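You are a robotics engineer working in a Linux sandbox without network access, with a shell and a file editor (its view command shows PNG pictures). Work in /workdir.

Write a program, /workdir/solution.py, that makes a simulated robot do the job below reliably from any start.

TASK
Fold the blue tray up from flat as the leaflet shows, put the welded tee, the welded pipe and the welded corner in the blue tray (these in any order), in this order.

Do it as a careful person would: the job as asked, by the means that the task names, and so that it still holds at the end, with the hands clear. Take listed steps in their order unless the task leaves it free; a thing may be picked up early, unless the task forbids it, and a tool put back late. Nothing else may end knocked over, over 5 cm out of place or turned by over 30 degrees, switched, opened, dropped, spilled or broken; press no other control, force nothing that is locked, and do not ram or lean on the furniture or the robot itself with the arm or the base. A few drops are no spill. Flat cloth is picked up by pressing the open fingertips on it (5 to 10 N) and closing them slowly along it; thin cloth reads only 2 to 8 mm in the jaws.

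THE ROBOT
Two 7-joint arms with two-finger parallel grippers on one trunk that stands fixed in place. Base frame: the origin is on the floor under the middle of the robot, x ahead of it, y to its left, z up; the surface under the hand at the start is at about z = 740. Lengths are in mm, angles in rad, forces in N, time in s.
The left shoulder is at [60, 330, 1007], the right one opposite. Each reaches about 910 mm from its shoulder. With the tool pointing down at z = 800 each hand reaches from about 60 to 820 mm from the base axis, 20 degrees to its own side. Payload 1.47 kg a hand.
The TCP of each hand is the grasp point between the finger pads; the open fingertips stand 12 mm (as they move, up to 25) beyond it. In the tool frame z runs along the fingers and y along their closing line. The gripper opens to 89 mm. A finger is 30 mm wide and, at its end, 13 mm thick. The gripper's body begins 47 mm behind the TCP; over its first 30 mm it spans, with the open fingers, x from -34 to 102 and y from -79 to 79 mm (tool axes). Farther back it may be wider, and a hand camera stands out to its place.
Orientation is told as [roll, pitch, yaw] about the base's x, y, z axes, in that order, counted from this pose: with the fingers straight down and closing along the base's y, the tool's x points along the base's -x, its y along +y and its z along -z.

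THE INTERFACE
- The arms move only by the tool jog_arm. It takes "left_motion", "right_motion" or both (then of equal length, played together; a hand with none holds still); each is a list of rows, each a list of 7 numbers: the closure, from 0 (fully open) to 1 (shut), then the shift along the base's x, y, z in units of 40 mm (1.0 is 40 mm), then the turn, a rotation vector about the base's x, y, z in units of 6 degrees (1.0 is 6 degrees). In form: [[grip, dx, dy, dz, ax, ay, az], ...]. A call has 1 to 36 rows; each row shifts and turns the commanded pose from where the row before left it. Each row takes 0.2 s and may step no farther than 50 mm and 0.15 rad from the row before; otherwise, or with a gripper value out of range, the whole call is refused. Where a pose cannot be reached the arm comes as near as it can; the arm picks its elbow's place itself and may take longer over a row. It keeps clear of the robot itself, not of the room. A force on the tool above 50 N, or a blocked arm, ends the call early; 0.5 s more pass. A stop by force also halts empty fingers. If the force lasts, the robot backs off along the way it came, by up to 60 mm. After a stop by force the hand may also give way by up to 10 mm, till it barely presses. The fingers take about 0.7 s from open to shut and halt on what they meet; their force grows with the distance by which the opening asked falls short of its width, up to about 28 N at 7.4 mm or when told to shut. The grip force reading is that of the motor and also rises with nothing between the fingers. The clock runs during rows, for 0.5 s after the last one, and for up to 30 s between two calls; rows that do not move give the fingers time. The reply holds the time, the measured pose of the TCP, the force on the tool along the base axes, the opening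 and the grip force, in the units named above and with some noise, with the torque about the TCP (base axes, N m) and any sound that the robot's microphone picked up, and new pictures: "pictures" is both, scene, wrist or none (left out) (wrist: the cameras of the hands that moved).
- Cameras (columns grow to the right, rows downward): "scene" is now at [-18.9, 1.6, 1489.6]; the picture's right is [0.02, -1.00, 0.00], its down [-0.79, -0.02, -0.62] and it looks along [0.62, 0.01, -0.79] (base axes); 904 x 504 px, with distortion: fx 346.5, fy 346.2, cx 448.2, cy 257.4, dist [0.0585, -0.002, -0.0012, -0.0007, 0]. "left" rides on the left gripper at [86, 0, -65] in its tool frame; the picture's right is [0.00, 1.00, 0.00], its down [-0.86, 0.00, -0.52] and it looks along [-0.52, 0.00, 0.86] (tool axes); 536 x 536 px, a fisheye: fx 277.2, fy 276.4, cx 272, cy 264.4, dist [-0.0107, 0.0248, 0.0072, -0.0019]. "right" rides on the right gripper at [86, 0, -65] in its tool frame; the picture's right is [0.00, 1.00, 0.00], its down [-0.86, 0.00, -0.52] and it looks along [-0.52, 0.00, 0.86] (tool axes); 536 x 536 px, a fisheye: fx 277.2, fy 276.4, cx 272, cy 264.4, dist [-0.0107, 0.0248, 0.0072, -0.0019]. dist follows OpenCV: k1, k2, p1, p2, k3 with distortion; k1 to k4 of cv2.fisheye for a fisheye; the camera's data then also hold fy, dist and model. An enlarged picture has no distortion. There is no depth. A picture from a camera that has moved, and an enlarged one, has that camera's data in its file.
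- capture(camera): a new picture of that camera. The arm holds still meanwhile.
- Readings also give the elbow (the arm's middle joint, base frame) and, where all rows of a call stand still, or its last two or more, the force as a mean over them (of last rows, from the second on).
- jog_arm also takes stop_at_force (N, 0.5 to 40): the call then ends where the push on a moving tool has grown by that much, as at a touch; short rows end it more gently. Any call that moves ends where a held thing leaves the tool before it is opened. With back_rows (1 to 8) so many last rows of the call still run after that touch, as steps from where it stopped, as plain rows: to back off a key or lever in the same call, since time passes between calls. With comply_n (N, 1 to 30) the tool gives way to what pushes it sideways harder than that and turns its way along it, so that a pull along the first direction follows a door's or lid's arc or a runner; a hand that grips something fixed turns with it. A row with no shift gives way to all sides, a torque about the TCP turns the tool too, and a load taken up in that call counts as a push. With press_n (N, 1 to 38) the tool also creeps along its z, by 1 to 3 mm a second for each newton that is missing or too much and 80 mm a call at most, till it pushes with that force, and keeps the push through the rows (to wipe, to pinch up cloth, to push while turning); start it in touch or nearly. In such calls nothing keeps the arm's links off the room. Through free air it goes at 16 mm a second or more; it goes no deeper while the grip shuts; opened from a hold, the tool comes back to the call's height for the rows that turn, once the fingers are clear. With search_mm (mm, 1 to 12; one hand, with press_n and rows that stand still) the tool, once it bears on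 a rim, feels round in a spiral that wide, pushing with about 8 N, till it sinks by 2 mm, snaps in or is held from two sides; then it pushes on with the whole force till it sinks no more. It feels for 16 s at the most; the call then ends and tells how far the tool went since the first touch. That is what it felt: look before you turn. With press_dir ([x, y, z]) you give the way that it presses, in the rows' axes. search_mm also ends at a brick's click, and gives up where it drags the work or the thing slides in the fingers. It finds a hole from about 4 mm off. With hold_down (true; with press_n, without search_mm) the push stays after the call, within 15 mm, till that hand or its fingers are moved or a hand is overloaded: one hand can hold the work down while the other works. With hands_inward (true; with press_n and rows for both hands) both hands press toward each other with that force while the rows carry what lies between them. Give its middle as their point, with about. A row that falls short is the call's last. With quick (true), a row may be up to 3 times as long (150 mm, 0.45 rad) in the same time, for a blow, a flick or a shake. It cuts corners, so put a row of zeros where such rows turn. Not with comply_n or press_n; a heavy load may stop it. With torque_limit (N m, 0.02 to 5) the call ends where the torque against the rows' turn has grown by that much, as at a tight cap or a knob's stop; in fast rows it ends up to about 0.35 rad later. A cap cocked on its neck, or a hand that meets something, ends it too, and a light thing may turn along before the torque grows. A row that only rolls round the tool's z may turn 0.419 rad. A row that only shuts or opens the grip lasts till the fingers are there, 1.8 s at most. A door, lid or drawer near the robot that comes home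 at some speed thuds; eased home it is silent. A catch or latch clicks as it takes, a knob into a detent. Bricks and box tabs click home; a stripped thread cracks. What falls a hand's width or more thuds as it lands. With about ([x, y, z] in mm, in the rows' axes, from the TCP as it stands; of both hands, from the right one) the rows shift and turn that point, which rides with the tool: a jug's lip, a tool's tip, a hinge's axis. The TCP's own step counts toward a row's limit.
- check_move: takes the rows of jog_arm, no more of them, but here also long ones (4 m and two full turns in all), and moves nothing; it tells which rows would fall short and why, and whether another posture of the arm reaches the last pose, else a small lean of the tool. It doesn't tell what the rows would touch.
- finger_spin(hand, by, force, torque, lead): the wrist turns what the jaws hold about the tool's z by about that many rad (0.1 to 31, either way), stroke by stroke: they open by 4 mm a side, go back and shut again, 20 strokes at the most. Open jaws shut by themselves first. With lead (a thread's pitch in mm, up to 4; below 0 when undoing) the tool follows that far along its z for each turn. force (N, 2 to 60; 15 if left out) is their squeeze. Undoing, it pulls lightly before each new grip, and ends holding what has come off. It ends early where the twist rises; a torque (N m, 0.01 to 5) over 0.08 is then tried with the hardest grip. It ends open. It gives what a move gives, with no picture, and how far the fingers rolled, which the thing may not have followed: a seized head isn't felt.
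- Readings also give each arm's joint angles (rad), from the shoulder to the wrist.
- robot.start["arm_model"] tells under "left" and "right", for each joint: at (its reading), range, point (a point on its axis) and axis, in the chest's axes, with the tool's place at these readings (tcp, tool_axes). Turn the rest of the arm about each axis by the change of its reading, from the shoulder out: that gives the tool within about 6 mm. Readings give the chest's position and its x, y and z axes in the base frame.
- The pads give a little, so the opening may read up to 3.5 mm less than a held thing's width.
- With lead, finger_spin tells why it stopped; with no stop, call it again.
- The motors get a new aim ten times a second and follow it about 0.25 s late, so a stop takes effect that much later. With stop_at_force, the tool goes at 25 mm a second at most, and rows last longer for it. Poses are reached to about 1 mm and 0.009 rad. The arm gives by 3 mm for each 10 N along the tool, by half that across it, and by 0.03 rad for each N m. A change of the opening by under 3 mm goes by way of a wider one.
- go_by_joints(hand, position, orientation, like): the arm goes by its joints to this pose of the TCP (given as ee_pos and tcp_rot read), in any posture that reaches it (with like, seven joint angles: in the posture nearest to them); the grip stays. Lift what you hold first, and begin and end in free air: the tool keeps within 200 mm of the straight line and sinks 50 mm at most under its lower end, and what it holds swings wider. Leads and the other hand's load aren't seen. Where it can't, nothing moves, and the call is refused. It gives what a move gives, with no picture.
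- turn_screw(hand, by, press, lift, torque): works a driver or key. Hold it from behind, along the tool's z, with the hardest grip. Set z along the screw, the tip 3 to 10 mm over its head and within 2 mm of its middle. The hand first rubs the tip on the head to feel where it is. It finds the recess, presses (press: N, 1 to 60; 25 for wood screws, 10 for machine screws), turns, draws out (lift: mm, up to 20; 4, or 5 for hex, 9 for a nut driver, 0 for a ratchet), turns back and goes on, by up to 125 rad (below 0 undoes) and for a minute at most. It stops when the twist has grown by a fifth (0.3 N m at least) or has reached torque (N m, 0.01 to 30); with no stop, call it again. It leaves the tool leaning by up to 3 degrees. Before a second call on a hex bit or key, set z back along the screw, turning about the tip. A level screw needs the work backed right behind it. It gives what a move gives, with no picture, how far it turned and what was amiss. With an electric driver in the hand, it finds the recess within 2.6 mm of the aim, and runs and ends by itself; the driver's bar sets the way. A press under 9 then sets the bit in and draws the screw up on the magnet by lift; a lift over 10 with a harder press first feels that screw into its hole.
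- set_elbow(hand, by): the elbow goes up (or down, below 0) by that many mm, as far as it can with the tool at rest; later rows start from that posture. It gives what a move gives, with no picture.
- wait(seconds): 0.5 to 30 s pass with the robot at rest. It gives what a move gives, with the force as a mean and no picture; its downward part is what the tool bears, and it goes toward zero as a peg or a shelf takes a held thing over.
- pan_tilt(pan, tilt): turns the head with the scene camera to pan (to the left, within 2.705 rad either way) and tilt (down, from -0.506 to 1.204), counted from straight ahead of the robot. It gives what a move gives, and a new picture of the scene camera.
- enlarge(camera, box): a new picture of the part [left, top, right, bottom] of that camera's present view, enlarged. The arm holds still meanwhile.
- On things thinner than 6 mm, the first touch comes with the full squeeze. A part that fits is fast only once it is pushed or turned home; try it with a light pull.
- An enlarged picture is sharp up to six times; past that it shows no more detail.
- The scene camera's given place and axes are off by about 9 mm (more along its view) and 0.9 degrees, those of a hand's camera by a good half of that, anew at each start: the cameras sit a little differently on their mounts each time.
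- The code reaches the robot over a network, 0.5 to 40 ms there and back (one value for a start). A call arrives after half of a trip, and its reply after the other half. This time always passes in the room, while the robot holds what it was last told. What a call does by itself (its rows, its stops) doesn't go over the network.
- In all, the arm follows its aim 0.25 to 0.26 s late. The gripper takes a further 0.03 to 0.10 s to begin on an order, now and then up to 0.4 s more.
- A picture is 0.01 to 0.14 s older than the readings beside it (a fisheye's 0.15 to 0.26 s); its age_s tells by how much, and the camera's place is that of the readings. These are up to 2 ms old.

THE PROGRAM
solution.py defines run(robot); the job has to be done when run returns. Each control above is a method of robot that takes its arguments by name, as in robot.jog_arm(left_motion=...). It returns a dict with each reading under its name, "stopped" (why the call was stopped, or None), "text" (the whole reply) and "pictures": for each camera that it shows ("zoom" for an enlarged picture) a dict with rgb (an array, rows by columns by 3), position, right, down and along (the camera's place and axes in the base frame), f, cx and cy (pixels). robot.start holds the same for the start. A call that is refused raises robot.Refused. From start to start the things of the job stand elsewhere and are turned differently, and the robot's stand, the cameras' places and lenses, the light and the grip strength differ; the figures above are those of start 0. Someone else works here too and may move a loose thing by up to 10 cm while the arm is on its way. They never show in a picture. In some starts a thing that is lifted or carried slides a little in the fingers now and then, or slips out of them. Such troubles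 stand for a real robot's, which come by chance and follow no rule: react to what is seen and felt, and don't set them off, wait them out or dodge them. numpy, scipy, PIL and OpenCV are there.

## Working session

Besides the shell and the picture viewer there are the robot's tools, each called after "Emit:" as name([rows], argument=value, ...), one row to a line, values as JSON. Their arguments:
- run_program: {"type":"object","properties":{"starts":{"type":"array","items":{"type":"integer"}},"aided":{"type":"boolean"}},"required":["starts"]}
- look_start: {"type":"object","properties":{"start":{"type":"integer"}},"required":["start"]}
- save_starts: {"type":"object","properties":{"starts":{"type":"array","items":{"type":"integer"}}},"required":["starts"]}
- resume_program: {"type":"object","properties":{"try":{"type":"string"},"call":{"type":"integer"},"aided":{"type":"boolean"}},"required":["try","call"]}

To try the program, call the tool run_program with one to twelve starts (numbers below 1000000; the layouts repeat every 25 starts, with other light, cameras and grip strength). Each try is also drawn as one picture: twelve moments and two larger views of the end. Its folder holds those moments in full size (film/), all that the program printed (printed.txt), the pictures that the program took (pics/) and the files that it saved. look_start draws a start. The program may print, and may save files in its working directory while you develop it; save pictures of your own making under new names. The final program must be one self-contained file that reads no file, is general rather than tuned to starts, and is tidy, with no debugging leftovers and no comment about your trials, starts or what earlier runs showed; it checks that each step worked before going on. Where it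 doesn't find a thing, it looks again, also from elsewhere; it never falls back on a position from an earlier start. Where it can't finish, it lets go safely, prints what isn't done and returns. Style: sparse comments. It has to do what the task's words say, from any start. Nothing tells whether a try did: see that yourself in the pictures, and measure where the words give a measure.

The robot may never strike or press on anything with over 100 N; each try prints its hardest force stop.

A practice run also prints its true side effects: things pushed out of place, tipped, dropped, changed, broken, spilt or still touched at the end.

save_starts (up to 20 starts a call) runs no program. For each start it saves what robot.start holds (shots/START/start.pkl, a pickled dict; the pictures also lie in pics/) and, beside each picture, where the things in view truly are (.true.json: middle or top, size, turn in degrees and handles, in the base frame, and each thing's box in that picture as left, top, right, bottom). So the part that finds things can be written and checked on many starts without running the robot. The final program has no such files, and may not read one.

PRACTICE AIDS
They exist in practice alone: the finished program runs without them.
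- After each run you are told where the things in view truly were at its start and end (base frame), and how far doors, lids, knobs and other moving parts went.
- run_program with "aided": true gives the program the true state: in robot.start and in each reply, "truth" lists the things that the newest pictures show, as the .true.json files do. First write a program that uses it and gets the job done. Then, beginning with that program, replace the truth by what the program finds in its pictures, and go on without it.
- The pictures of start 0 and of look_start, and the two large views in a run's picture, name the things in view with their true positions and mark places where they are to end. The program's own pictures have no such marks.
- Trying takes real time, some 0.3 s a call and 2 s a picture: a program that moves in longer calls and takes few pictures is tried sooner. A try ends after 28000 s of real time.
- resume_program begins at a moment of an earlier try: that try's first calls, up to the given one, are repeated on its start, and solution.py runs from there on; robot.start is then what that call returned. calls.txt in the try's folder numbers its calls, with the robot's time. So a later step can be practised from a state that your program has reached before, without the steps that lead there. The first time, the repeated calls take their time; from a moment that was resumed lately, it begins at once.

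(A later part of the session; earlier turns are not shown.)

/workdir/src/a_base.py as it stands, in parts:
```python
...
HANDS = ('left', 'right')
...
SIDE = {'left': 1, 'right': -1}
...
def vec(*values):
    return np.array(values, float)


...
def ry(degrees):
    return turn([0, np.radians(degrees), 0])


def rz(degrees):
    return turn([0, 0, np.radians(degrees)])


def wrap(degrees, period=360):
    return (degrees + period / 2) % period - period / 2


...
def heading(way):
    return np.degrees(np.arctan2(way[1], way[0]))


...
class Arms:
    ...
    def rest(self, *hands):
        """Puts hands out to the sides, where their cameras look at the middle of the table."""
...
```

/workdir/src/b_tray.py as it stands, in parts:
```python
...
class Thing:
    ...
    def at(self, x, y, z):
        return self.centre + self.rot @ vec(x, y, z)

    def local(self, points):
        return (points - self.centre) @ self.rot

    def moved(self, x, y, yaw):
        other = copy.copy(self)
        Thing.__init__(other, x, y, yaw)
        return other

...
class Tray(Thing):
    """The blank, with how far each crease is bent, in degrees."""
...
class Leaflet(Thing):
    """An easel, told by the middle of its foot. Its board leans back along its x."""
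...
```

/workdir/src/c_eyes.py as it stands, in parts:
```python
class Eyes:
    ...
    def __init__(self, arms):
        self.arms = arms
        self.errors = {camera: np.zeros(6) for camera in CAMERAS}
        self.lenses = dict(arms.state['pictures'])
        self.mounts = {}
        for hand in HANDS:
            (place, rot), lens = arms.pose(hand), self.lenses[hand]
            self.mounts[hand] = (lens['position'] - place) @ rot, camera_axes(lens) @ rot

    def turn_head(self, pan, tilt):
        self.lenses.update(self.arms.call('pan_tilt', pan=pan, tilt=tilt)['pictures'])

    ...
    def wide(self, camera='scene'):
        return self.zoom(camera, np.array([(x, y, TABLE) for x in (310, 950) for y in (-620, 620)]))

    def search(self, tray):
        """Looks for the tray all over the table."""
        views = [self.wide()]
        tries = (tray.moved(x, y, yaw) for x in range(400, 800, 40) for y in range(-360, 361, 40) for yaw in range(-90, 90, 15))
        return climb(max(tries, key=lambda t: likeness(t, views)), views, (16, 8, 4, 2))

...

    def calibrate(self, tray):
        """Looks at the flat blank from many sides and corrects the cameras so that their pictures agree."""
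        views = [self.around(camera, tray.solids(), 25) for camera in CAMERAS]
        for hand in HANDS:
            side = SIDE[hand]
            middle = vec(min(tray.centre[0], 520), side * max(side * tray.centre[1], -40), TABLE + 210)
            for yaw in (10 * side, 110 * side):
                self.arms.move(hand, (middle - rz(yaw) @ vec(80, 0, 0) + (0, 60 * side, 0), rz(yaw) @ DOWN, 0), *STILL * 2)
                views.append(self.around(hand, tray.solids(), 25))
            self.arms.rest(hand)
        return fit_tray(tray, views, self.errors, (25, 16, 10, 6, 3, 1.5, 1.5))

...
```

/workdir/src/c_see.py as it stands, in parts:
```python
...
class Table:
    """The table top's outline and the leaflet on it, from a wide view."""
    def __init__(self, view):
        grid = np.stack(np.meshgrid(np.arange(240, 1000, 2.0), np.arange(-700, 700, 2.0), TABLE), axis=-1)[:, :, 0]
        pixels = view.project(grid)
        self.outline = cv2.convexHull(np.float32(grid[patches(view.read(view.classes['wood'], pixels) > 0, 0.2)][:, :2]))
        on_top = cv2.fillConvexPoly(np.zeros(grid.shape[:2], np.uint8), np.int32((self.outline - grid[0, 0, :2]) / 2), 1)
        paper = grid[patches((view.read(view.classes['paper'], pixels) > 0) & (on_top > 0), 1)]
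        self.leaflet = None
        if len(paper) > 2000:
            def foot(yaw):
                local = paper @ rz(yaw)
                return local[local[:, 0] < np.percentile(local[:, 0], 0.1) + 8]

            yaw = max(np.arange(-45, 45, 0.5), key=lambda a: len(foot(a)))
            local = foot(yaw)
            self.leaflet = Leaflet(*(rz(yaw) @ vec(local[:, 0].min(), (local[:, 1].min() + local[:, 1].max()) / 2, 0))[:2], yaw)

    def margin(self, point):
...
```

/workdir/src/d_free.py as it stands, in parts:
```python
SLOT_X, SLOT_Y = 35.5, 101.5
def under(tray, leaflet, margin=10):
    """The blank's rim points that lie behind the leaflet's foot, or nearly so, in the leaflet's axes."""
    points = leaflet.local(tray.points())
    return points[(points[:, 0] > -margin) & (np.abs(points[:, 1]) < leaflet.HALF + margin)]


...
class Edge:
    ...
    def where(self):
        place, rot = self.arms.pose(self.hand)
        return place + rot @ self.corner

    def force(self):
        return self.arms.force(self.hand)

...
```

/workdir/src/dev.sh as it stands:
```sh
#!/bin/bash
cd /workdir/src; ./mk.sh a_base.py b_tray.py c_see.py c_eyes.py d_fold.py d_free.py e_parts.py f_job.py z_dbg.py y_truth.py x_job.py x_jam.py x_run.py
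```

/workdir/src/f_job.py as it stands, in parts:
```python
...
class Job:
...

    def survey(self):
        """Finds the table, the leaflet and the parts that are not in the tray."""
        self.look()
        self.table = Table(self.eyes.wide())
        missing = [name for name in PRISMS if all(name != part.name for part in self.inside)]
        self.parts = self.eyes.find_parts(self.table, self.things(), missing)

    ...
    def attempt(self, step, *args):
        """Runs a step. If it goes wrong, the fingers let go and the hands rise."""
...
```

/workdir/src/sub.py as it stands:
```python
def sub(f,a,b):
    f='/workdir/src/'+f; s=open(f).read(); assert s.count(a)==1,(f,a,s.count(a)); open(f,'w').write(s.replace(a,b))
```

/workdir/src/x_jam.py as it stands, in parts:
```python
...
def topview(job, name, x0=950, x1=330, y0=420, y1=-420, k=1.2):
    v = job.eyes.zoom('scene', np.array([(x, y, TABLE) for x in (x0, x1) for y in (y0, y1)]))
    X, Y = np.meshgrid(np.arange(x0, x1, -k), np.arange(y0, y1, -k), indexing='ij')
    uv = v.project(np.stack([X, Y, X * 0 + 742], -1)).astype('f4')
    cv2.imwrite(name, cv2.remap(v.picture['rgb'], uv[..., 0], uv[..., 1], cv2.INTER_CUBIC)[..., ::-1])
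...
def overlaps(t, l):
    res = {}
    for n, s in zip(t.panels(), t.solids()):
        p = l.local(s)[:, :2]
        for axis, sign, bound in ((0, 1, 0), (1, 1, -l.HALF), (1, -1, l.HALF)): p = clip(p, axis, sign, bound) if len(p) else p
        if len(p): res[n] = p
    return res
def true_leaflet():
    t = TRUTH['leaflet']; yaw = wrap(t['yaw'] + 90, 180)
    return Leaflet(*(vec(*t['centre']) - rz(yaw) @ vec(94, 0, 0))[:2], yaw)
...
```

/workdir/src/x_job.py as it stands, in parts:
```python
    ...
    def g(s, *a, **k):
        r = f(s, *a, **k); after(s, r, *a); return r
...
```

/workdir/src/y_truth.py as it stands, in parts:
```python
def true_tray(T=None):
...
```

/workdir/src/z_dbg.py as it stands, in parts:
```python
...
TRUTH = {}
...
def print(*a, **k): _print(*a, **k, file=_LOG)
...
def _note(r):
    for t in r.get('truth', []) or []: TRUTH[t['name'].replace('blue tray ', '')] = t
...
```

```bash
cd /workdir/src; export PYTHONPATH=/workdir/src; python3 - <<'E'
from sub import sub
sub('c_see.py', '''            local = foot(yaw)
            self.leaflet = Leaflet(*(rz(yaw) @ vec(local[:, 0].min(), (local[:, 1].min() + local[:, 1].max()) / 2, 0))[:2], yaw)
''', '''            leaflet = Leaflet(*(rz(yaw) @ foot(yaw).min(axis=0))[:2], yaw)
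            eye, rays, normal = leaflet.local(view.place), (paper - view.place) @ leaflet.rot, ry(leaflet.LEAN)[:, 0]
            board = eye - rays * (eye @ normal / (rays @ normal))[:, None]
            sides = np.percentile(board[board[:, 2] < 40, 1], (0.5, 99.5))
            self.leaflet = leaflet.moved(*leaflet.at(0, sides.mean(), 0)[:2], yaw)
''')
sub('c_eyes.py', 'def calibrate(self, tray):', 'def calibrate(self, tray, roving=HANDS):')
sub('c_eyes.py', '''        for hand in HANDS:
            side = SIDE[hand]
            middle''', '''        for hand in roving:
            side = SIDE[hand]
            middle''')
sub('f_job.py', '''    def survey(self):''', '''    def glance(self):
        """Finds the flat blank, the table and the leaflet in pictures of one moment."""
        self.arms.rest(*HANDS)
        self.tray = self.eyes.calibrate(self.eyes.search(Tray(0, 0, 0)), roving=())
        self.table = Table(self.eyes.wide())

    def survey(self):''')
E
cat > x_run.py <<'E'
PULL, ROUND = 32, 600
LAST = [-99, 0]
def truth_now(eyes):
    TRUTH.pop('leaflet', None); _note(eyes.arms.robot.capture(camera='scene'))
    return true_tray(), true_leaflet() if 'leaflet' in TRUTH else None
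def state(t, l): return ' '.join(['T %d %d %d' % (*t.centre[:2], t.yaw)] + ['%s=%.0f' % (k[0], v) for k, v in t.bend.items() if abs(v) > 6] + (['L %d %d %d' % (*l.centre[:2], l.yaw)] + ['%s:%.0f@%.0f' % (n[0][0], p[:, 0].max(), p[:, 1].mean()) for n, p in overlaps(t, l).items()] if l else []))
def WATCH_TUG(g, strength):
    arms = g.arms; LAST[1] += 1
    if arms.state['clock'] < LAST[0] + 100 and LAST[1] < 8: return
    LAST[:] = arms.state['clock'], 0
    t, l = truth_now(g.eyes)
    H = t.local(g.hook.where()); H[1] = abs(H[1]) - SLOT_Y; I = lambda v: np.round(v).astype(int); L = g.leaflet
    print(arms.n, 't=%.0f s%.1f' % (arms.state['clock'], strength), 'H', I(H), I(g.hook.force() @ L.rot), 'dy%.0f' % wrap(heading(g.hook.rot[:, 1]) - t.yaw, 180), 'F', I(L.local(g.fence.where())), I(g.fence.force() @ L.rot), state(t, l))
_fs = find_slots
def find_slots(view, tray, end):
    r = _fs(view, tray, end); t = true_tray()
    print('   slots', t.local(r.at(0, SLOT_Y * end, 0))[:2], '%.1f' % wrap(r.yaw - t.yaw, 180)); return r
def MAIN(robot):
    job = Job(robot); arms = job.arms; home = None
    arms.rest(*HANDS); job.eyes.turn_head(0, 0.9)
    for k in range(4):
        job.glance(); tray, l = job.tray, job.table.leaflet; home = home or l
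        print('==', arms.n, 't=%.0f' % arms.state['clock'], state(tray, l), '| true', state(*truth_now(job.eyes)))
        topview(job, 'top%d.png' % k)
        if not len(under(tray, l, 3)) or k == 3: break
        LAST[1] = 6
        job.attempt(tug, arms, job.eyes, tray, job.table, home)
E
./dev.sh; cat sub.py
```

```text
def sub(f,a,b):
    f='/workdir/src/'+f; s=open(f).read(); assert s.count(a)==1,(f,a,s.count(a)); open(f,'w').write(s.replace(a,b))
```

Emit:
run_program(starts=[4,9,22,0], aided=true)

```text
start 4: the program ran to its end; ended at 156 s after 110 calls; force stops 10, the hardest at 50 N; side effects: none; picture: runs/087_start4/film.png
truly, at the start (base frame, mm): blue tray middle [575.0, 10.0, 743.0], turned 139.0 degrees; welded tee middle [548.0, 291.0, 758.0], turned 26.0 degrees; blue tray inside top [573.0, 7.0, 745.0], turned 139.0 degrees; welded pipe middle [502.0, -254.0, 760.0], turned 11.0 degrees; welded corner middle [681.0, -272.0, 758.0], turned -160.0 degrees; blue tray right inner wall middle [417.0, 147.0, 743.0], turned to 0.2 degrees (shut 90.0, open 0.0); blue tray right wall top middle [443.0, 125.0, 743.0], turned to 0.0 degrees (shut 90.0, open 0.0); blue tray right outer wall middle [470.0, 102.0, 743.0], turned to -0.1 degrees (shut 90.0, open 0.0); blue tray right front ear middle [537.0, 172.0, 745.0], turned to -0.1 degrees (shut 90.0, open 0.0); blue tray right back ear middle [410.0, 26.0, 742.0], turned to 0.0 degrees (shut 90.0, open 0.0); blue tray back wall middle [511.0, -64.0, 742.0], turned to 1.4 degrees (shut 90.0, open 0.0); blue tray front wall middle [640.0, 84.0, 745.0], turned to -0.2 degrees (shut 90.0, open 0.0); blue tray left back ear middle [614.0, -151.0, 742.0], turned to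 0.5 degrees (shut 90.0, open 0.0); blue tray left outer wall middle [681.0, -82.0, 744.0], turned to 1.1 degrees (shut 90.0, open 0.0); blue tray left wall top middle [707.0, -105.0, 744.0], turned to 0.2 degrees (shut 90.0, open 0.0); blue tray left inner wall middle [733.0, -127.0, 745.0], turned to 0.1 degrees (shut 90.0, open 0.0)
truly, at the end (base frame, mm): blue tray middle [538.0, 4.0, 741.0], turned 149.0 degrees; welded tee middle [548.0, 291.0, 758.0], turned 26.0 degrees; blue tray inside top [535.0, 1.0, 743.0], turned 149.0 degrees; welded pipe middle [502.0, -254.0, 760.0], turned 11.0 degrees; welded corner middle [681.0, -272.0, 758.0], turned -160.0 degrees; long apron middle [554.0, -701.0, 767.0], turned 0.0 degrees; long apron middle [554.0, -747.0, 767.0], turned 0.0 degrees; blue tray right front ear middle [471.0, 156.0, 742.0], turned to 1.1 degrees (shut 90.0, open 0.0); long rib middle [554.0, -793.0, 767.0], turned 0.0 degrees; blue tray left back ear middle [604.0, -148.0, 742.0], turned to 0.1 degrees (shut 90.0, open 0.0); blue tray right inner wall middle [358.0, 111.0, 742.0], turned to -0.1 degrees (shut 90.0, open 0.0)
truly, parts that move: blue tray right inner wall turns from 90 (shut) to 0 (open) degrees: 0.2 at the start, -0.4 to 0.3 on the way, -0.1 at the end; blue tray right wall top turns from 90 (shut) to 0 (open) degrees: 0 at the start, -0.3 to 1.1 on the way, -0 at the end; blue tray right outer wall turns from 90 (shut) to 0 (open) degrees: -0.1 at the start, -0.2 to 2.9 on the way, 0.2 at the end; blue tray right front ear turns from 90 (shut) to 0 (open) degrees: -0.1 at the start, -0.4 to 1.3 on the way, 1.1 at the end; blue tray right back ear turns from 90 (shut) to 0 (open) degrees: 0 at the start, 0 to 1 on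 the way, 0.8 at the end; blue tray back wall turns from 90 (shut) to 0 (open) degrees: 1.4 at the start, 0.5 to 1.7 on the way, 0.5 at the end; blue tray front wall turns from 90 (shut) to 0 (open) degrees: -0.2 at the start, -0.5 to 2 on the way, 0.4 at the end; blue tray left back ear turns from 90 (shut) to 0 (open) degrees: 0.5 at the start, 0.1 to 0.8 on the way, 0.1 at the end
== 101 t=147 T 538 0 59 L 778 -17 9 | true T 538 4 59

start 9: the program ran to its end; ended at 411 s after 123 calls; force stops 0; side effects: none; picture: runs/087_start9/film.png
truly, at the start (base frame, mm): blue tray middle [564.0, 167.0, 742.0], turned -134.0 degrees; welded tee middle [512.0, 396.0, 758.0], turned -21.0 degrees; blue tray inside top [566.0, 165.0, 744.0], turned -134.0 degrees; welded pipe middle [649.0, -130.0, 760.0], turned -80.0 degrees; welded corner middle [604.0, -58.0, 758.0], turned -148.0 degrees; blue tray left front ear middle [588.0, 332.0, 742.0], turned to -0.0 degrees (shut 90.0, open 0.0); blue tray right inner wall middle [418.0, 17.0, 742.0], turned to -0.0 degrees (shut 90.0, open 0.0); blue tray front wall middle [493.0, 236.0, 742.0], turned to 0.8 degrees (shut 90.0, open 0.0); blue tray right back ear middle [539.0, 3.0, 745.0], turned to -0.0 degrees (shut 90.0, open 0.0); blue tray right wall top middle [442.0, 42.0, 742.0], turned to -0.0 degrees (shut 90.0, open 0.0); blue tray right outer wall middle [466.0, 67.0, 742.0], turned to 0.1 degrees (shut 90.0, open 0.0); blue tray left outer wall middle [661.0, 268.0, 744.0], turned to 2.7 degrees (shut 90.0, open 0.0); blue tray left wall top middle [685.0, 293.0, 745.0], turned to -0.6 degrees (shut 90.0, open 0.0); blue tray left inner wall middle [709.0, 318.0, 746.0], turned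 to -1.3 degrees (shut 90.0, open 0.0); blue tray right front ear middle [400.0, 138.0, 742.0], turned to 0.4 degrees (shut 90.0, open 0.0); blue tray back wall middle [634.0, 99.0, 745.0], turned to 2.2 degrees (shut 90.0, open 0.0)
truly, at the end (base frame, mm): blue tray middle [460.0, 179.0, 742.0], turned -139.0 degrees; welded tee middle [512.0, 396.0, 758.0], turned -21.0 degrees; blue tray inside top [463.0, 176.0, 743.0], turned -139.0 degrees; welded pipe middle [649.0, -130.0, 760.0], turned -80.0 degrees; welded corner middle [604.0, -58.0, 758.0], turned -148.0 degrees; blue tray left front ear middle [499.0, 341.0, 742.0], turned to 0.0 degrees (shut 90.0, open 0.0); blue tray front wall middle [396.0, 253.0, 742.0], turned to -0.4 degrees (shut 90.0, open 0.0); blue tray left wall top middle [592.0, 294.0, 743.0], turned to 0.1 degrees (shut 90.0, open 0.0); blue tray left outer wall middle [566.0, 271.0, 743.0], turned to 1.3 degrees (shut 90.0, open 0.0); blue tray left inner wall middle [618.0, 317.0, 744.0], turned to -0.0 degrees (shut 90.0, open 0.0); long apron middle [604.0, -751.0, 767.0], turned 0.0 degrees; blue tray left back ear middle [626.0, 195.0, 742.0], turned to 0.1 degrees (shut 90.0, open 0.0); blue tray right front ear middle [295.0, 163.0, 742.0], turned to -0.0 degrees (shut 90.0, open 0.0); long apron middle [604.0, -797.0, 767.0], turned 0.0 degrees; blue tray back wall middle [525.0, 105.0, 742.0], turned to 0.4 degrees (shut 90.0, open 0.0)
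truly, parts that move: blue tray left front ear turns from 90 (shut) to 0 (open) degrees: -0 at the start, -0 to 0.1 on the way, 0 at the end; blue tray right inner wall turns from 90 (shut) to 0 (open) degrees: -0 at the start, -0 to -0 on the way, -0 at the end; blue tray front wall turns from 90 (shut) to 0 (open) degrees: 0.8 at the start, -0.4 to 0.8 on the way, -0.4 at the end; blue tray right back ear turns from 90 (shut) to 0 (open) degrees: -0 at the start, -0.1 to 1 on the way, 0.7 at the end; blue tray right wall top turns from 90 (shut) to 0 (open) degrees: -0 at the start, -0 to -0 on the way, -0 at the end; blue tray right outer wall turns from 90 (shut) to 0 (open) degrees: 0.1 at the start, 0 to 0.7 on the way, 0 at the end; blue tray left outer wall turns from 90 (shut) to 0 (open) degrees: 2.7 at the start, -0.2 to 3.1 on the way, 1.3 at the end; blue tray left wall top turns from 90 (shut) to 0 (open) degrees: -0.6 at the start, -0.9 to 0.6 on the way, 0.1 at the end
== 113 t=383 T 465 170 -49 L 656 350 -37 f:44@-186 w:105@-193 e:108@-141 o:58@-131 s:56@-95 i:65@-62 | true T 460 179 -49

start 22: the program ran to its end; ended at 475 s after 178 calls; force stops 0; side effects: none; picture: runs/087_start22/film.png
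truly, at the start (base frame, mm): blue tray middle [597.0, 22.0, 743.0], turned -138.0 degrees; welded tee middle [548.0, 405.0, 758.0], turned -66.0 degrees; blue tray inside top [599.0, 19.0, 745.0], turned -138.0 degrees; welded pipe middle [683.0, -272.0, 760.0], turned 153.0 degrees; welded corner middle [650.0, -200.0, 758.0], turned -83.0 degrees; blue tray left front ear middle [632.0, 184.0, 741.0], turned to 0.0 degrees (shut 90.0, open 0.0); blue tray front wall middle [531.0, 95.0, 741.0], turned to 1.6 degrees (shut 90.0, open 0.0); blue tray left outer wall middle [700.0, 116.0, 744.0], turned to 0.5 degrees (shut 90.0, open 0.0); blue tray left wall top middle [726.0, 139.0, 744.0], turned to 1.0 degrees (shut 90.0, open 0.0); blue tray left inner wall middle [752.0, 162.0, 746.0], turned to 1.0 degrees (shut 90.0, open 0.0); blue tray right front ear middle [432.0, 3.0, 742.0], turned to 0.1 degrees (shut 90.0, open 0.0); blue tray right inner wall middle [441.0, -118.0, 743.0], turned to 0.0 degrees (shut 90.0, open 0.0); blue tray left back ear middle [761.0, 41.0, 746.0], turned to 1.1 degrees (shut 90.0, open 0.0); blue tray right wall top middle [467.0, -95.0, 743.0], turned to 0.0 degrees (shut 90.0, open 0.0); blue tray back wall middle [662.0, -51.0, 746.0], turned to -1.0 degrees (shut 90.0, open 0.0); blue tray right outer wall middle [493.0, -72.0, 743.0], turned to -0.0 degrees (shut 90.0, open 0.0)
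truly, at the end (base frame, mm): blue tray middle [482.0, 36.0, 742.0], turned -146.0 degrees; welded tee middle [548.0, 405.0, 758.0], turned -66.0 degrees; blue tray inside top [484.0, 33.0, 743.0], turned -146.0 degrees; welded pipe middle [683.0, -272.0, 760.0], turned 153.0 degrees; welded corner middle [650.0, -200.0, 758.0], turned -83.0 degrees; long apron middle [604.0, -651.0, 767.0], turned 0.0 degrees; long apron middle [604.0, -697.0, 767.0], turned 0.0 degrees; blue tray left front ear middle [540.0, 192.0, 743.0], turned to 0.0 degrees (shut 90.0, open 0.0); long rib middle [604.0, -743.0, 767.0], turned 0.0 degrees; blue tray right back ear middle [425.0, -119.0, 742.0], turned to 0.7 degrees (shut 90.0, open 0.0); blue tray front wall middle [427.0, 118.0, 743.0], turned to -0.1 degrees (shut 90.0, open 0.0); long rib middle [604.0, -789.0, 767.0], turned 0.0 degrees
truly, parts that move: blue tray left front ear turns from 90 (shut) to 0 (open) degrees: 0 at the start, 0 to 0 on the way, 0 at the end; blue tray front wall turns from 90 (shut) to 0 (open) degrees: 1.6 at the start, -0.1 to 1.6 on the way, -0.1 at the end; blue tray left outer wall turns from 90 (shut) to 0 (open) degrees: 0.5 at the start, -0.1 to 1.7 on the way, 0.8 at the end; blue tray left wall top turns from 90 (shut) to 0 (open) degrees: 1 at the start, -0.3 to 1 on the way, 0.6 at the end; blue tray left inner wall turns from 90 (shut) to 0 (open) degrees: 1 at the start, -0.5 to 1.2 on the way, 0.5 at the end; blue tray right front ear turns from 90 (shut) to 0 (open) degrees: 0.1 at the start, 0 to 0.8 on the way, 0.2 at the end; blue tray right inner wall turns from 90 (shut) to 0 (open) degrees: 0 at the start, 0 to 0 on the way, -0 at the end; blue tray left back ear turns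 from 90 (shut) to 0 (open) degrees: 1.1 at the start, -1.3 to 2.1 on the way, 0 at the end
== 166 t=465 T 488 36 -55 L 783 12 44 i:47@168 | true T 482 36 -56

start 0: the program ran to its end; ended at 28 s after 15 calls; force stops 0; side effects: none; picture: runs/087_start0/film.png
truly, at the start (base frame, mm): blue tray middle [618.0, -36.0, 743.0], turned 74.0 degrees; welded tee middle [564.0, 298.0, 758.0], turned 31.0 degrees; blue tray inside top [614.0, -35.0, 744.0], turned 74.0 degrees; welded pipe middle [548.0, -401.0, 760.0], turned -156.0 degrees; welded corner middle [609.0, -439.0, 758.0], turned -97.0 degrees; blue tray right back ear middle [562.0, 120.0, 742.0], turned to 0.4 degrees (shut 90.0, open 0.0); blue tray back wall middle [524.0, -9.0, 742.0], turned to 0.0 degrees (shut 90.0, open 0.0); blue tray right outer wall middle [656.0, 99.0, 742.0], turned to 0.2 degrees (shut 90.0, open 0.0); blue tray right wall top middle [666.0, 133.0, 742.0], turned to 0.0 degrees (shut 90.0, open 0.0); blue tray left back ear middle [488.0, -139.0, 743.0], turned to -0.0 degrees (shut 90.0, open 0.0); blue tray right inner wall middle [675.0, 166.0, 742.0], turned to 0.0 degrees (shut 90.0, open 0.0); blue tray left inner wall middle [561.0, -237.0, 744.0], turned to -0.0 degrees (shut 90.0, open 0.0); blue tray left outer wall middle [580.0, -171.0, 744.0], turned to -0.3 degrees (shut 90.0, open 0.0); blue tray right front ear middle [748.0, 68.0, 743.0], turned to 1.5 degrees (shut 90.0, open 0.0); blue tray left wall top middle [571.0, -204.0, 744.0], turned to -0.0 degrees (shut 90.0, open 0.0); blue tray front wall middle [713.0, -62.0, 743.0], turned to 0.3 degrees (shut 90.0, open 0.0)
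truly, at the end (base frame, mm): blue tray middle [618.0, -36.0, 743.0], turned 74.0 degrees; welded tee middle [564.0, 298.0, 758.0], turned 31.0 degrees; blue tray inside top [614.0, -35.0, 744.0], turned 74.0 degrees; welded pipe middle [548.0, -401.0, 760.0], turned -156.0 degrees; welded corner middle [609.0, -439.0, 758.0], turned -97.0 degrees; blue tray right front ear middle [748.0, 68.0, 743.0], turned to 1.5 degrees (shut 90.0, open 0.0); blue tray right outer wall middle [656.0, 99.0, 742.0], turned to 0.2 degrees (shut 90.0, open 0.0); blue tray front wall middle [713.0, -62.0, 743.0], turned to 0.3 degrees (shut 90.0, open 0.0); blue tray right wall top middle [666.0, 133.0, 742.0], turned to 0.0 degrees (shut 90.0, open 0.0); blue tray right inner wall middle [675.0, 166.0, 742.0], turned to 0.0 degrees (shut 90.0, open 0.0); blue tray right back ear middle [562.0, 120.0, 742.0], turned to 0.4 degrees (shut 90.0, open 0.0); leaflet middle [849.0, -95.0, 873.0], turned -89.0 degrees; blue tray back wall middle [524.0, -9.0, 742.0], turned to 0.0 degrees (shut 90.0, open 0.0); blue tray left front ear middle [675.0, -192.0, 744.0], turned to -0.0 degrees (shut 90.0, open 0.0); blue tray left outer wall middle [580.0, -171.0, 744.0], turned to -0.3 degrees (shut 90.0, open 0.0); blue tray left wall top middle [571.0, -204.0, 744.0], turned to -0.0 degrees (shut 90.0, open 0.0)
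truly, parts that move: blue tray right back ear turns from 90 (shut) to 0 (open) degrees: 0.4 at the start, 0.4 to 0.4 on the way, 0.4 at the end; blue tray back wall turns from 90 (shut) to 0 (open) degrees: 0 at the start, 0 to 0 on the way, 0 at the end; blue tray right outer wall turns from 90 (shut) to 0 (open) degrees: 0.2 at the start, 0.2 to 0.2 on the way, 0.2 at the end; blue tray right wall top turns from 90 (shut) to 0 (open) degrees: 0 at the start, 0 to 0 on the way, 0 at the end; blue tray left back ear turns from 90 (shut) to 0 (open) degrees: -0 at the start, -0 to -0 on the way, -0 at the end; blue tray right inner wall turns from 90 (shut) to 0 (open) degrees: 0 at the start, 0 to 0 on the way, 0 at the end; blue tray left inner wall turns from 90 (shut) to 0 (open) degrees: -0 at the start, -0 to -0 on the way, -0 at the end; blue tray left outer wall turns from 90 (shut) to 0 (open) degrees: -0.3 at the start, -0.3 to -0.3 on the way, -0.3 at the end
```

```bash
cd /workdir; for s in 4 9 22 0; do echo "--- $s"; cut -c1-190 runs/087_start$s/log.txt; done; cat > dev/tops.py <<'E'
import sys, glob, cv2, numpy as np
rows = []
for d in sys.argv[1:]:
    ims = [cv2.resize(cv2.imread(f), None, None, .45, .45, cv2.INTER_AREA) for f in sorted(glob.glob('/workdir/runs/%s/top*.png' % d))]
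    rows.append(ims)
n = max(map(len, rows))
cv2.imwrite('/tmp/tops.png', np.vstack([np.hstack(r + [r[0] * 0] * (n - len(r))) for r in rows]))
E
python3 dev/tops.py 087_start4 087_start9 087_start22
```

```text
--- 4
   cal {'scene': [-0.34, -0.29, 0.44, -4.88, -3.63, -3.74], 'left': [-1.09, 0.01, 0.16, 10.23, -3.86, 7.9], 'right': [-0.43, 1.0, 0.56, -0.76, 6.37, -7.34]}
== 10 t=11 T 569 -12 51 L 767 -30 9 e:2@3 i:13@-85 | true T 574 -3 53
>> 11 tug
   slots [  1.3 108.4] -1.9
   slots [  1.8 113.5] -1.5
   slots [  2.1 114.6] -1.1
   STOP 23 (left hand): passed its limit at 50 N 
  > 23 stopped (left hand): the force on the tool passed its limit at 50 N (the readings are from after the stop); the commanded pose is now the measured one
23 t=41 s0.4 H [-6  2  3] [ 3 -1  0] dy-1 F [-19  96   9] [-2  0  3] T 561 6 55 L 765 -8 12 i:10@-76
   STOP 24 in row 2 (left hand): the held thing left the tool
   STOP 33 in row 3 (left hand): passed its limit at 50 N 
   STOP 34 in row 3 (left hand): the held thing left the tool
40 t=64 s1.0 H [-20  20  -1] [ 0  1 14] dy-5 F [-15  88   8] [ 0  0 -1] T 544 4 59 L 763 -5 10 i:5@-65
   STOP 41 in row 3 (left hand): passed its limit at 50 N 
   STOP 44 in row 2 (left hand): the held thing left the tool
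   STOP 45 in row 1 (left hand): passed its limit at 50 N 
   cal {'scene': [-0.5, -0.08, 0.24, -3.45, -2.84, -3.36], 'left': [-0.86, -0.05, -0.18, 9.48, -3.03, 6.93], 'right': [-0.31, 0.73, 0.59, -0.83, 5.42, -5.8]}
== 63 t=88 T 572 -10 57 L 784 -38 18 i:4@-54 | true T 578 0 58
>> 64 tug
   slots [ -4.6 107.7] -1.1
   slots [ -1.8 111.6] -0.7
   slots [ -0.2 113.1] -0.7
   STOP 73 in row 9 (left hand): passed its limit at 50 N 
   STOP 74 in row 12 (left hand): passed its limit at 50 N 
   STOP 76 (left hand): passed its limit at 50 N 
  > 76 stopped (left hand): the force on the tool passed its limit at 50 N (the readings are from after the stop); the commanded pose is now the measured one
76 t=118 s0.4 H [-6  1  2] [0 0 2] dy-2 F [ -8 139   9] [-1  0  0] T 564 12 60 L 784 -17 15 i:6@-41
   STOP 77 in row 3 (left hand): passed its limit at 50 N 
   STOP 78 in row 3 (left hand): passed its limit at 50 N 
   STOP 79 in row 3 (left hand): passed its limit at 50 N 
   cal {'scene': [-1.01, 0.47, -0.34, -0.46, 1.61, -1.76], 'left': [-0.23, -0.53, -0.95, 5.29, 0.8, 1.51], 'right': [-0.06, -0.18, 0.35, -4.25, 3.24, 1.22]}
== 101 t=147 T 538 0 59 L 778 -17 9 | true T 538 4 59
--- 9
   cal {'scene': [0.36, 0.91, 0.29, 0.38, -8.19, -8.66], 'left': [0.29, -0.26, -0.22, -3.01, 2.98, -8.32], 'right': [-0.18, -0.11, -1.66, -6.44, -0.49, 4.12]}
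== 11 t=15 T 562 163 -44 ear=-17 L 750 97 5 e:16@94 i:38@192 | true T 564 167 -44
>> 12 tug
   slots [   4.6 -105.2] -0.4
   slots [   7.1 -106.2] -0.4
   slots [   7.6 -106.2] -0.4
24 t=47 s0.7 H [-3  2  1] [ 9  4 16] dy-0 F [-19  45  11] [-12   0   5] T 562 154 -44 L 750 86 6 e:19@100 i:41@193
40 t=143 s1.0 H [-8  2  0] [29  1 20] dy2 F [-27  37  14] [-24  -3   7] T 547 152 -47 L 742 76 7 e:16@99 i:43@191
56 t=256 s1.0 H [-7  2  0] [23 -1 26] dy3 F [-25  37  13] [-22  -6   7] T 530 151 -54 L 749 66 14 e:4@96 i:51@184
72 t=332 s1.0 H [-7  2  0] [22 -1 23] dy2 F [-23  41   8] [-17  -5   3] T 503 152 -60 L 765 64 25 i:42@179
   STOP 85 in row 1 (right hand): the held thing left the tool
   cal {'scene': [-0.32, 0.41, 0.74, -2.37, -3.3, -7.74], 'left': [0.72, 0.57, -0.19, -1.83, 1.88, -3.26], 'right': [0.58, 0.07, -0.76, -2.22, 3.23, -0.18]}
== 101 t=383 T 463 168 -49 L 655 350 -36 f:43@-187 w:104@-194 e:107@-144 o:58@-133 s:55@-98 i:65@-64 | true T 459 177 -49
>> 102 tug
tug: the leaflet is out of reach
   cal {'scene': [-0.33, 0.38, 0.73, -2.69, -3.05, -7.63], 'left': [0.75, 0.64, -0.23, -1.43, 1.66, -3.01], 'right': [0.53, 0.06, -0.82, -2.73, 3.59, 0.11]}
== 107 t=383 T 464 169 -49 L 656 350 -37 f:44@-187 w:105@-194 e:108@-143 o:59@-133 s:56@-97 i:66@-63 | true T 460 178 -49
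>> 108 tug
tug: the leaflet is out of reach
   cal {'scene': [-0.35, 0.38, 0.73, -2.71, -2.88, -7.66], 'left': [0.77, 0.63, -0.24, -1.52, 1.63, -2.9], 'right': [0.51, 0.03, -0.85, -3.04, 3.45, 0.71]}
== 113 t=383 T 465 170 -49 L 656 350 -37 f:44@-186 w:105@-193 e:108@-141 o:58@-131 s:56@-95 i:65@-62 | true T 460 179 -49
--- 22
   cal {'scene': [0.07, 1.38, -1.09, 1.05, -7.53, -4.7], 'left': [-0.26, -1.38, 0.12, -1.83, 3.46, -5.64], 'right': [-1.32, -0.87, -0.97, -0.83, -1.69, -4.05]}
== 11 t=15 T 588 38 -49 L 783 -12 7 e:13@67 i:45@175 | true T 590 28 -50
>> 12 tug
   slots [  -5.5 -100.2] 0.8
   slots [  -3.9 -102.7] 0.4
   slots [  -3.4 -102.7] 0.4
24 t=44 s0.7 H [-3 -2  2] [ 9  0 17] dy2 F [-22  47   9] [-16   1   5] T 579 21 -52 L 777 -39 8 e:12@75 i:48@174
40 t=84 s1.0 H [-7  2  1] [28 -2 23] dy2 F [-28  39  10] [-23  -2   7] T 562 20 -57 L 773 -52 9 e:1@71 i:46@173
56 t=178 s1.0 H [-8  3  1] [27  1 24] dy1 F [-30  35   9] [-24  -6   6] T 542 21 -62 L 779 -66 15 i:40@173
72 t=273 s1.0 H [-8  2  0] [28  1 23] dy1 F [-30  35   8] [-24  -5   5] T 527 21 -65 L 787 -70 20 i:30@172
   STOP 85 in row 3 (right hand): the held thing left the tool
   cal {'scene': [-0.98, 0.5, -0.19, -4.22, 1.49, -1.26], 'left': [0.32, 0.07, 0.35, 3.11, 0.36, 5.22], 'right': [-0.18, -0.36, 0.34, 4.11, 5.03, -10.81]}
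== 103 t=367 T 506 45 -56 L 808 15 43 i:41@169 | true T 500 44 -57
>> 104 tug
   slots [ -6.5 -90.7] -0.3
   slots [ -7.  -88.7] -0.3
   slots [ -6.5 -89.7] -0.3
   STOP 117 in row 1 (right hand): the held thing left the tool
   cal {'scene': [-0.97, 0.52, -0.19, -4.15, 1.51, -1.41], 'left': [0.32, 0.08, 0.36, 3.09, 0.6, 5.2], 'right': [-0.18, -0.35, 0.36, 4.22, 5.12, -11.08]}
== 135 t=418 T 497 41 -56 L 797 14 44 i:44@169 | true T 491 41 -57
>> 136 tug
   slots [ -5.9 -90.9] 0.9
   slots [ -4.5 -88.9] 0.9
   slots [ -5.  -88.9] 0.9
   cal {'scene': [-1.02, 0.48, -0.15, -4.3, 2.13, -1.26], 'left': [0.36, 0.13, 0.36, 3.05, 0.61, 5.47], 'right': [-0.15, -0.35, 0.39, 4.34, 5.31, -11.07]}
== 166 t=465 T 488 36 -55 L 783 12 44 i:47@168 | true T 482 36 -56
--- 0
   cal {'scene': [0.42, 0.78, 0.3, -3.36, -6.23, -5.26], 'left': [-0.11, -0.35, -0.08, -2.13, -1.2, 1.43], 'right': [-0.64, 0.02, -0.26, -0.19, -0.98, -2.07]}
== 11 t=13 T 614 -26 -15 ear=-17 L 749 -85 0 w:17@107 e:21@158 | true T 618 -36 -16
>> 12 tug
   !! hand gap 0 at 13
  File "solution.py", line 191, in move
    return self.both({hand: way}, **how)
           ~~~~~~~~~^^^^^^^^^^^^^^^^^^^^
  File "solution.py", line 1583, in _both2
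    if worst<3: raise RuntimeError('hands would meet')
                ^^^^^^^^^^^^^^^^^^^^^^^^^^^^^^^^^^^^^^
RuntimeError: hands would meet
```

View /tmp/tops.png

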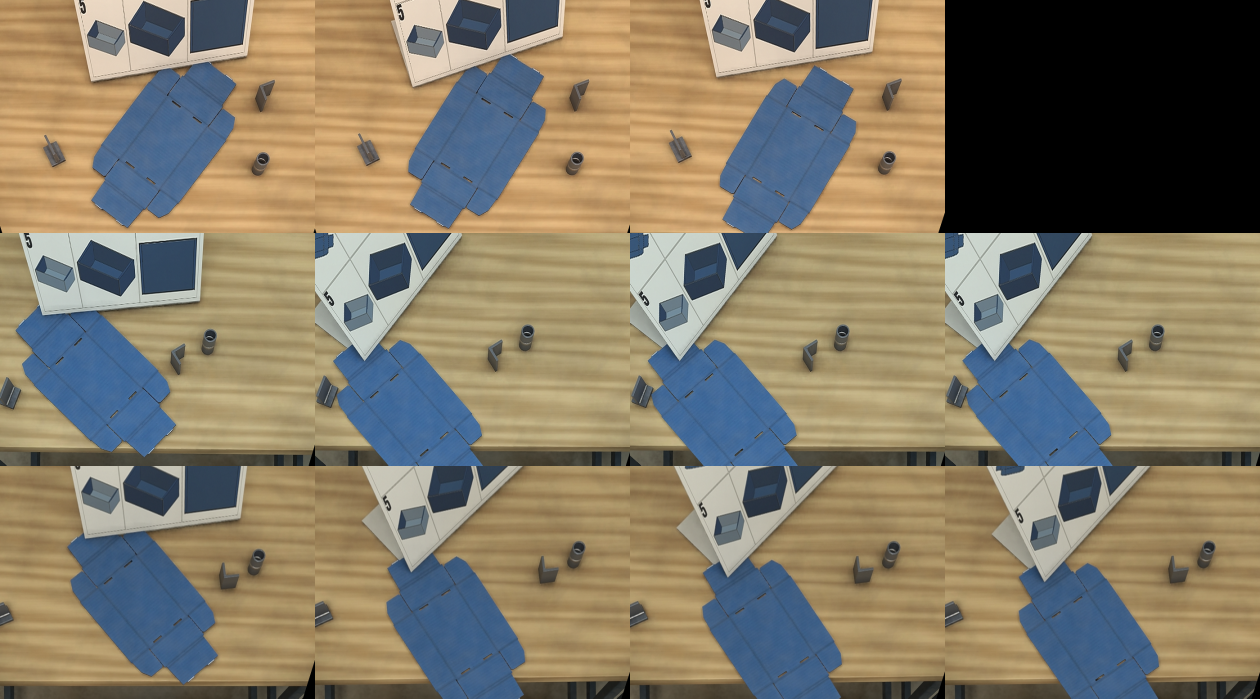

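```bash
cd /workdir; ls runs/087_start22 | head -30; python3 - <<'E'
import cv2, numpy as np, glob
fs = sorted(glob.glob('/workdir/runs/087_start22/film/*')); print(fs)
E
```

```text
calls.txt
film
film.png
log.txt
pics
printed.txt
rec.pkl
solution.py
top0.png
top1.png
top2.png
top3.png
trace.txt
['/workdir/runs/087_start22/film/00_0s.png', '/workdir/runs/087_start22/film/01_15s.png', '/workdir/runs/087_start22/film/02_36s.png', '/workdir/runs/087_start22/film/03_50s.png', '/workdir/runs/087_start22/film/04_81s.png', '/workdir/runs/087_start22/film/05_131s.png', '/workdir/runs/087_start22/film/06_205s.png', '/workdir/runs/087_start22/film/07_273s.png', '/workdir/runs/087_start22/film/08_318s.png', '/workdir/runs/087_start22/film/09_376s.png', '/workdir/runs/087_start22/film/10_448s.png', '/workdir/runs/087_start22/film/11_475s.png']
```

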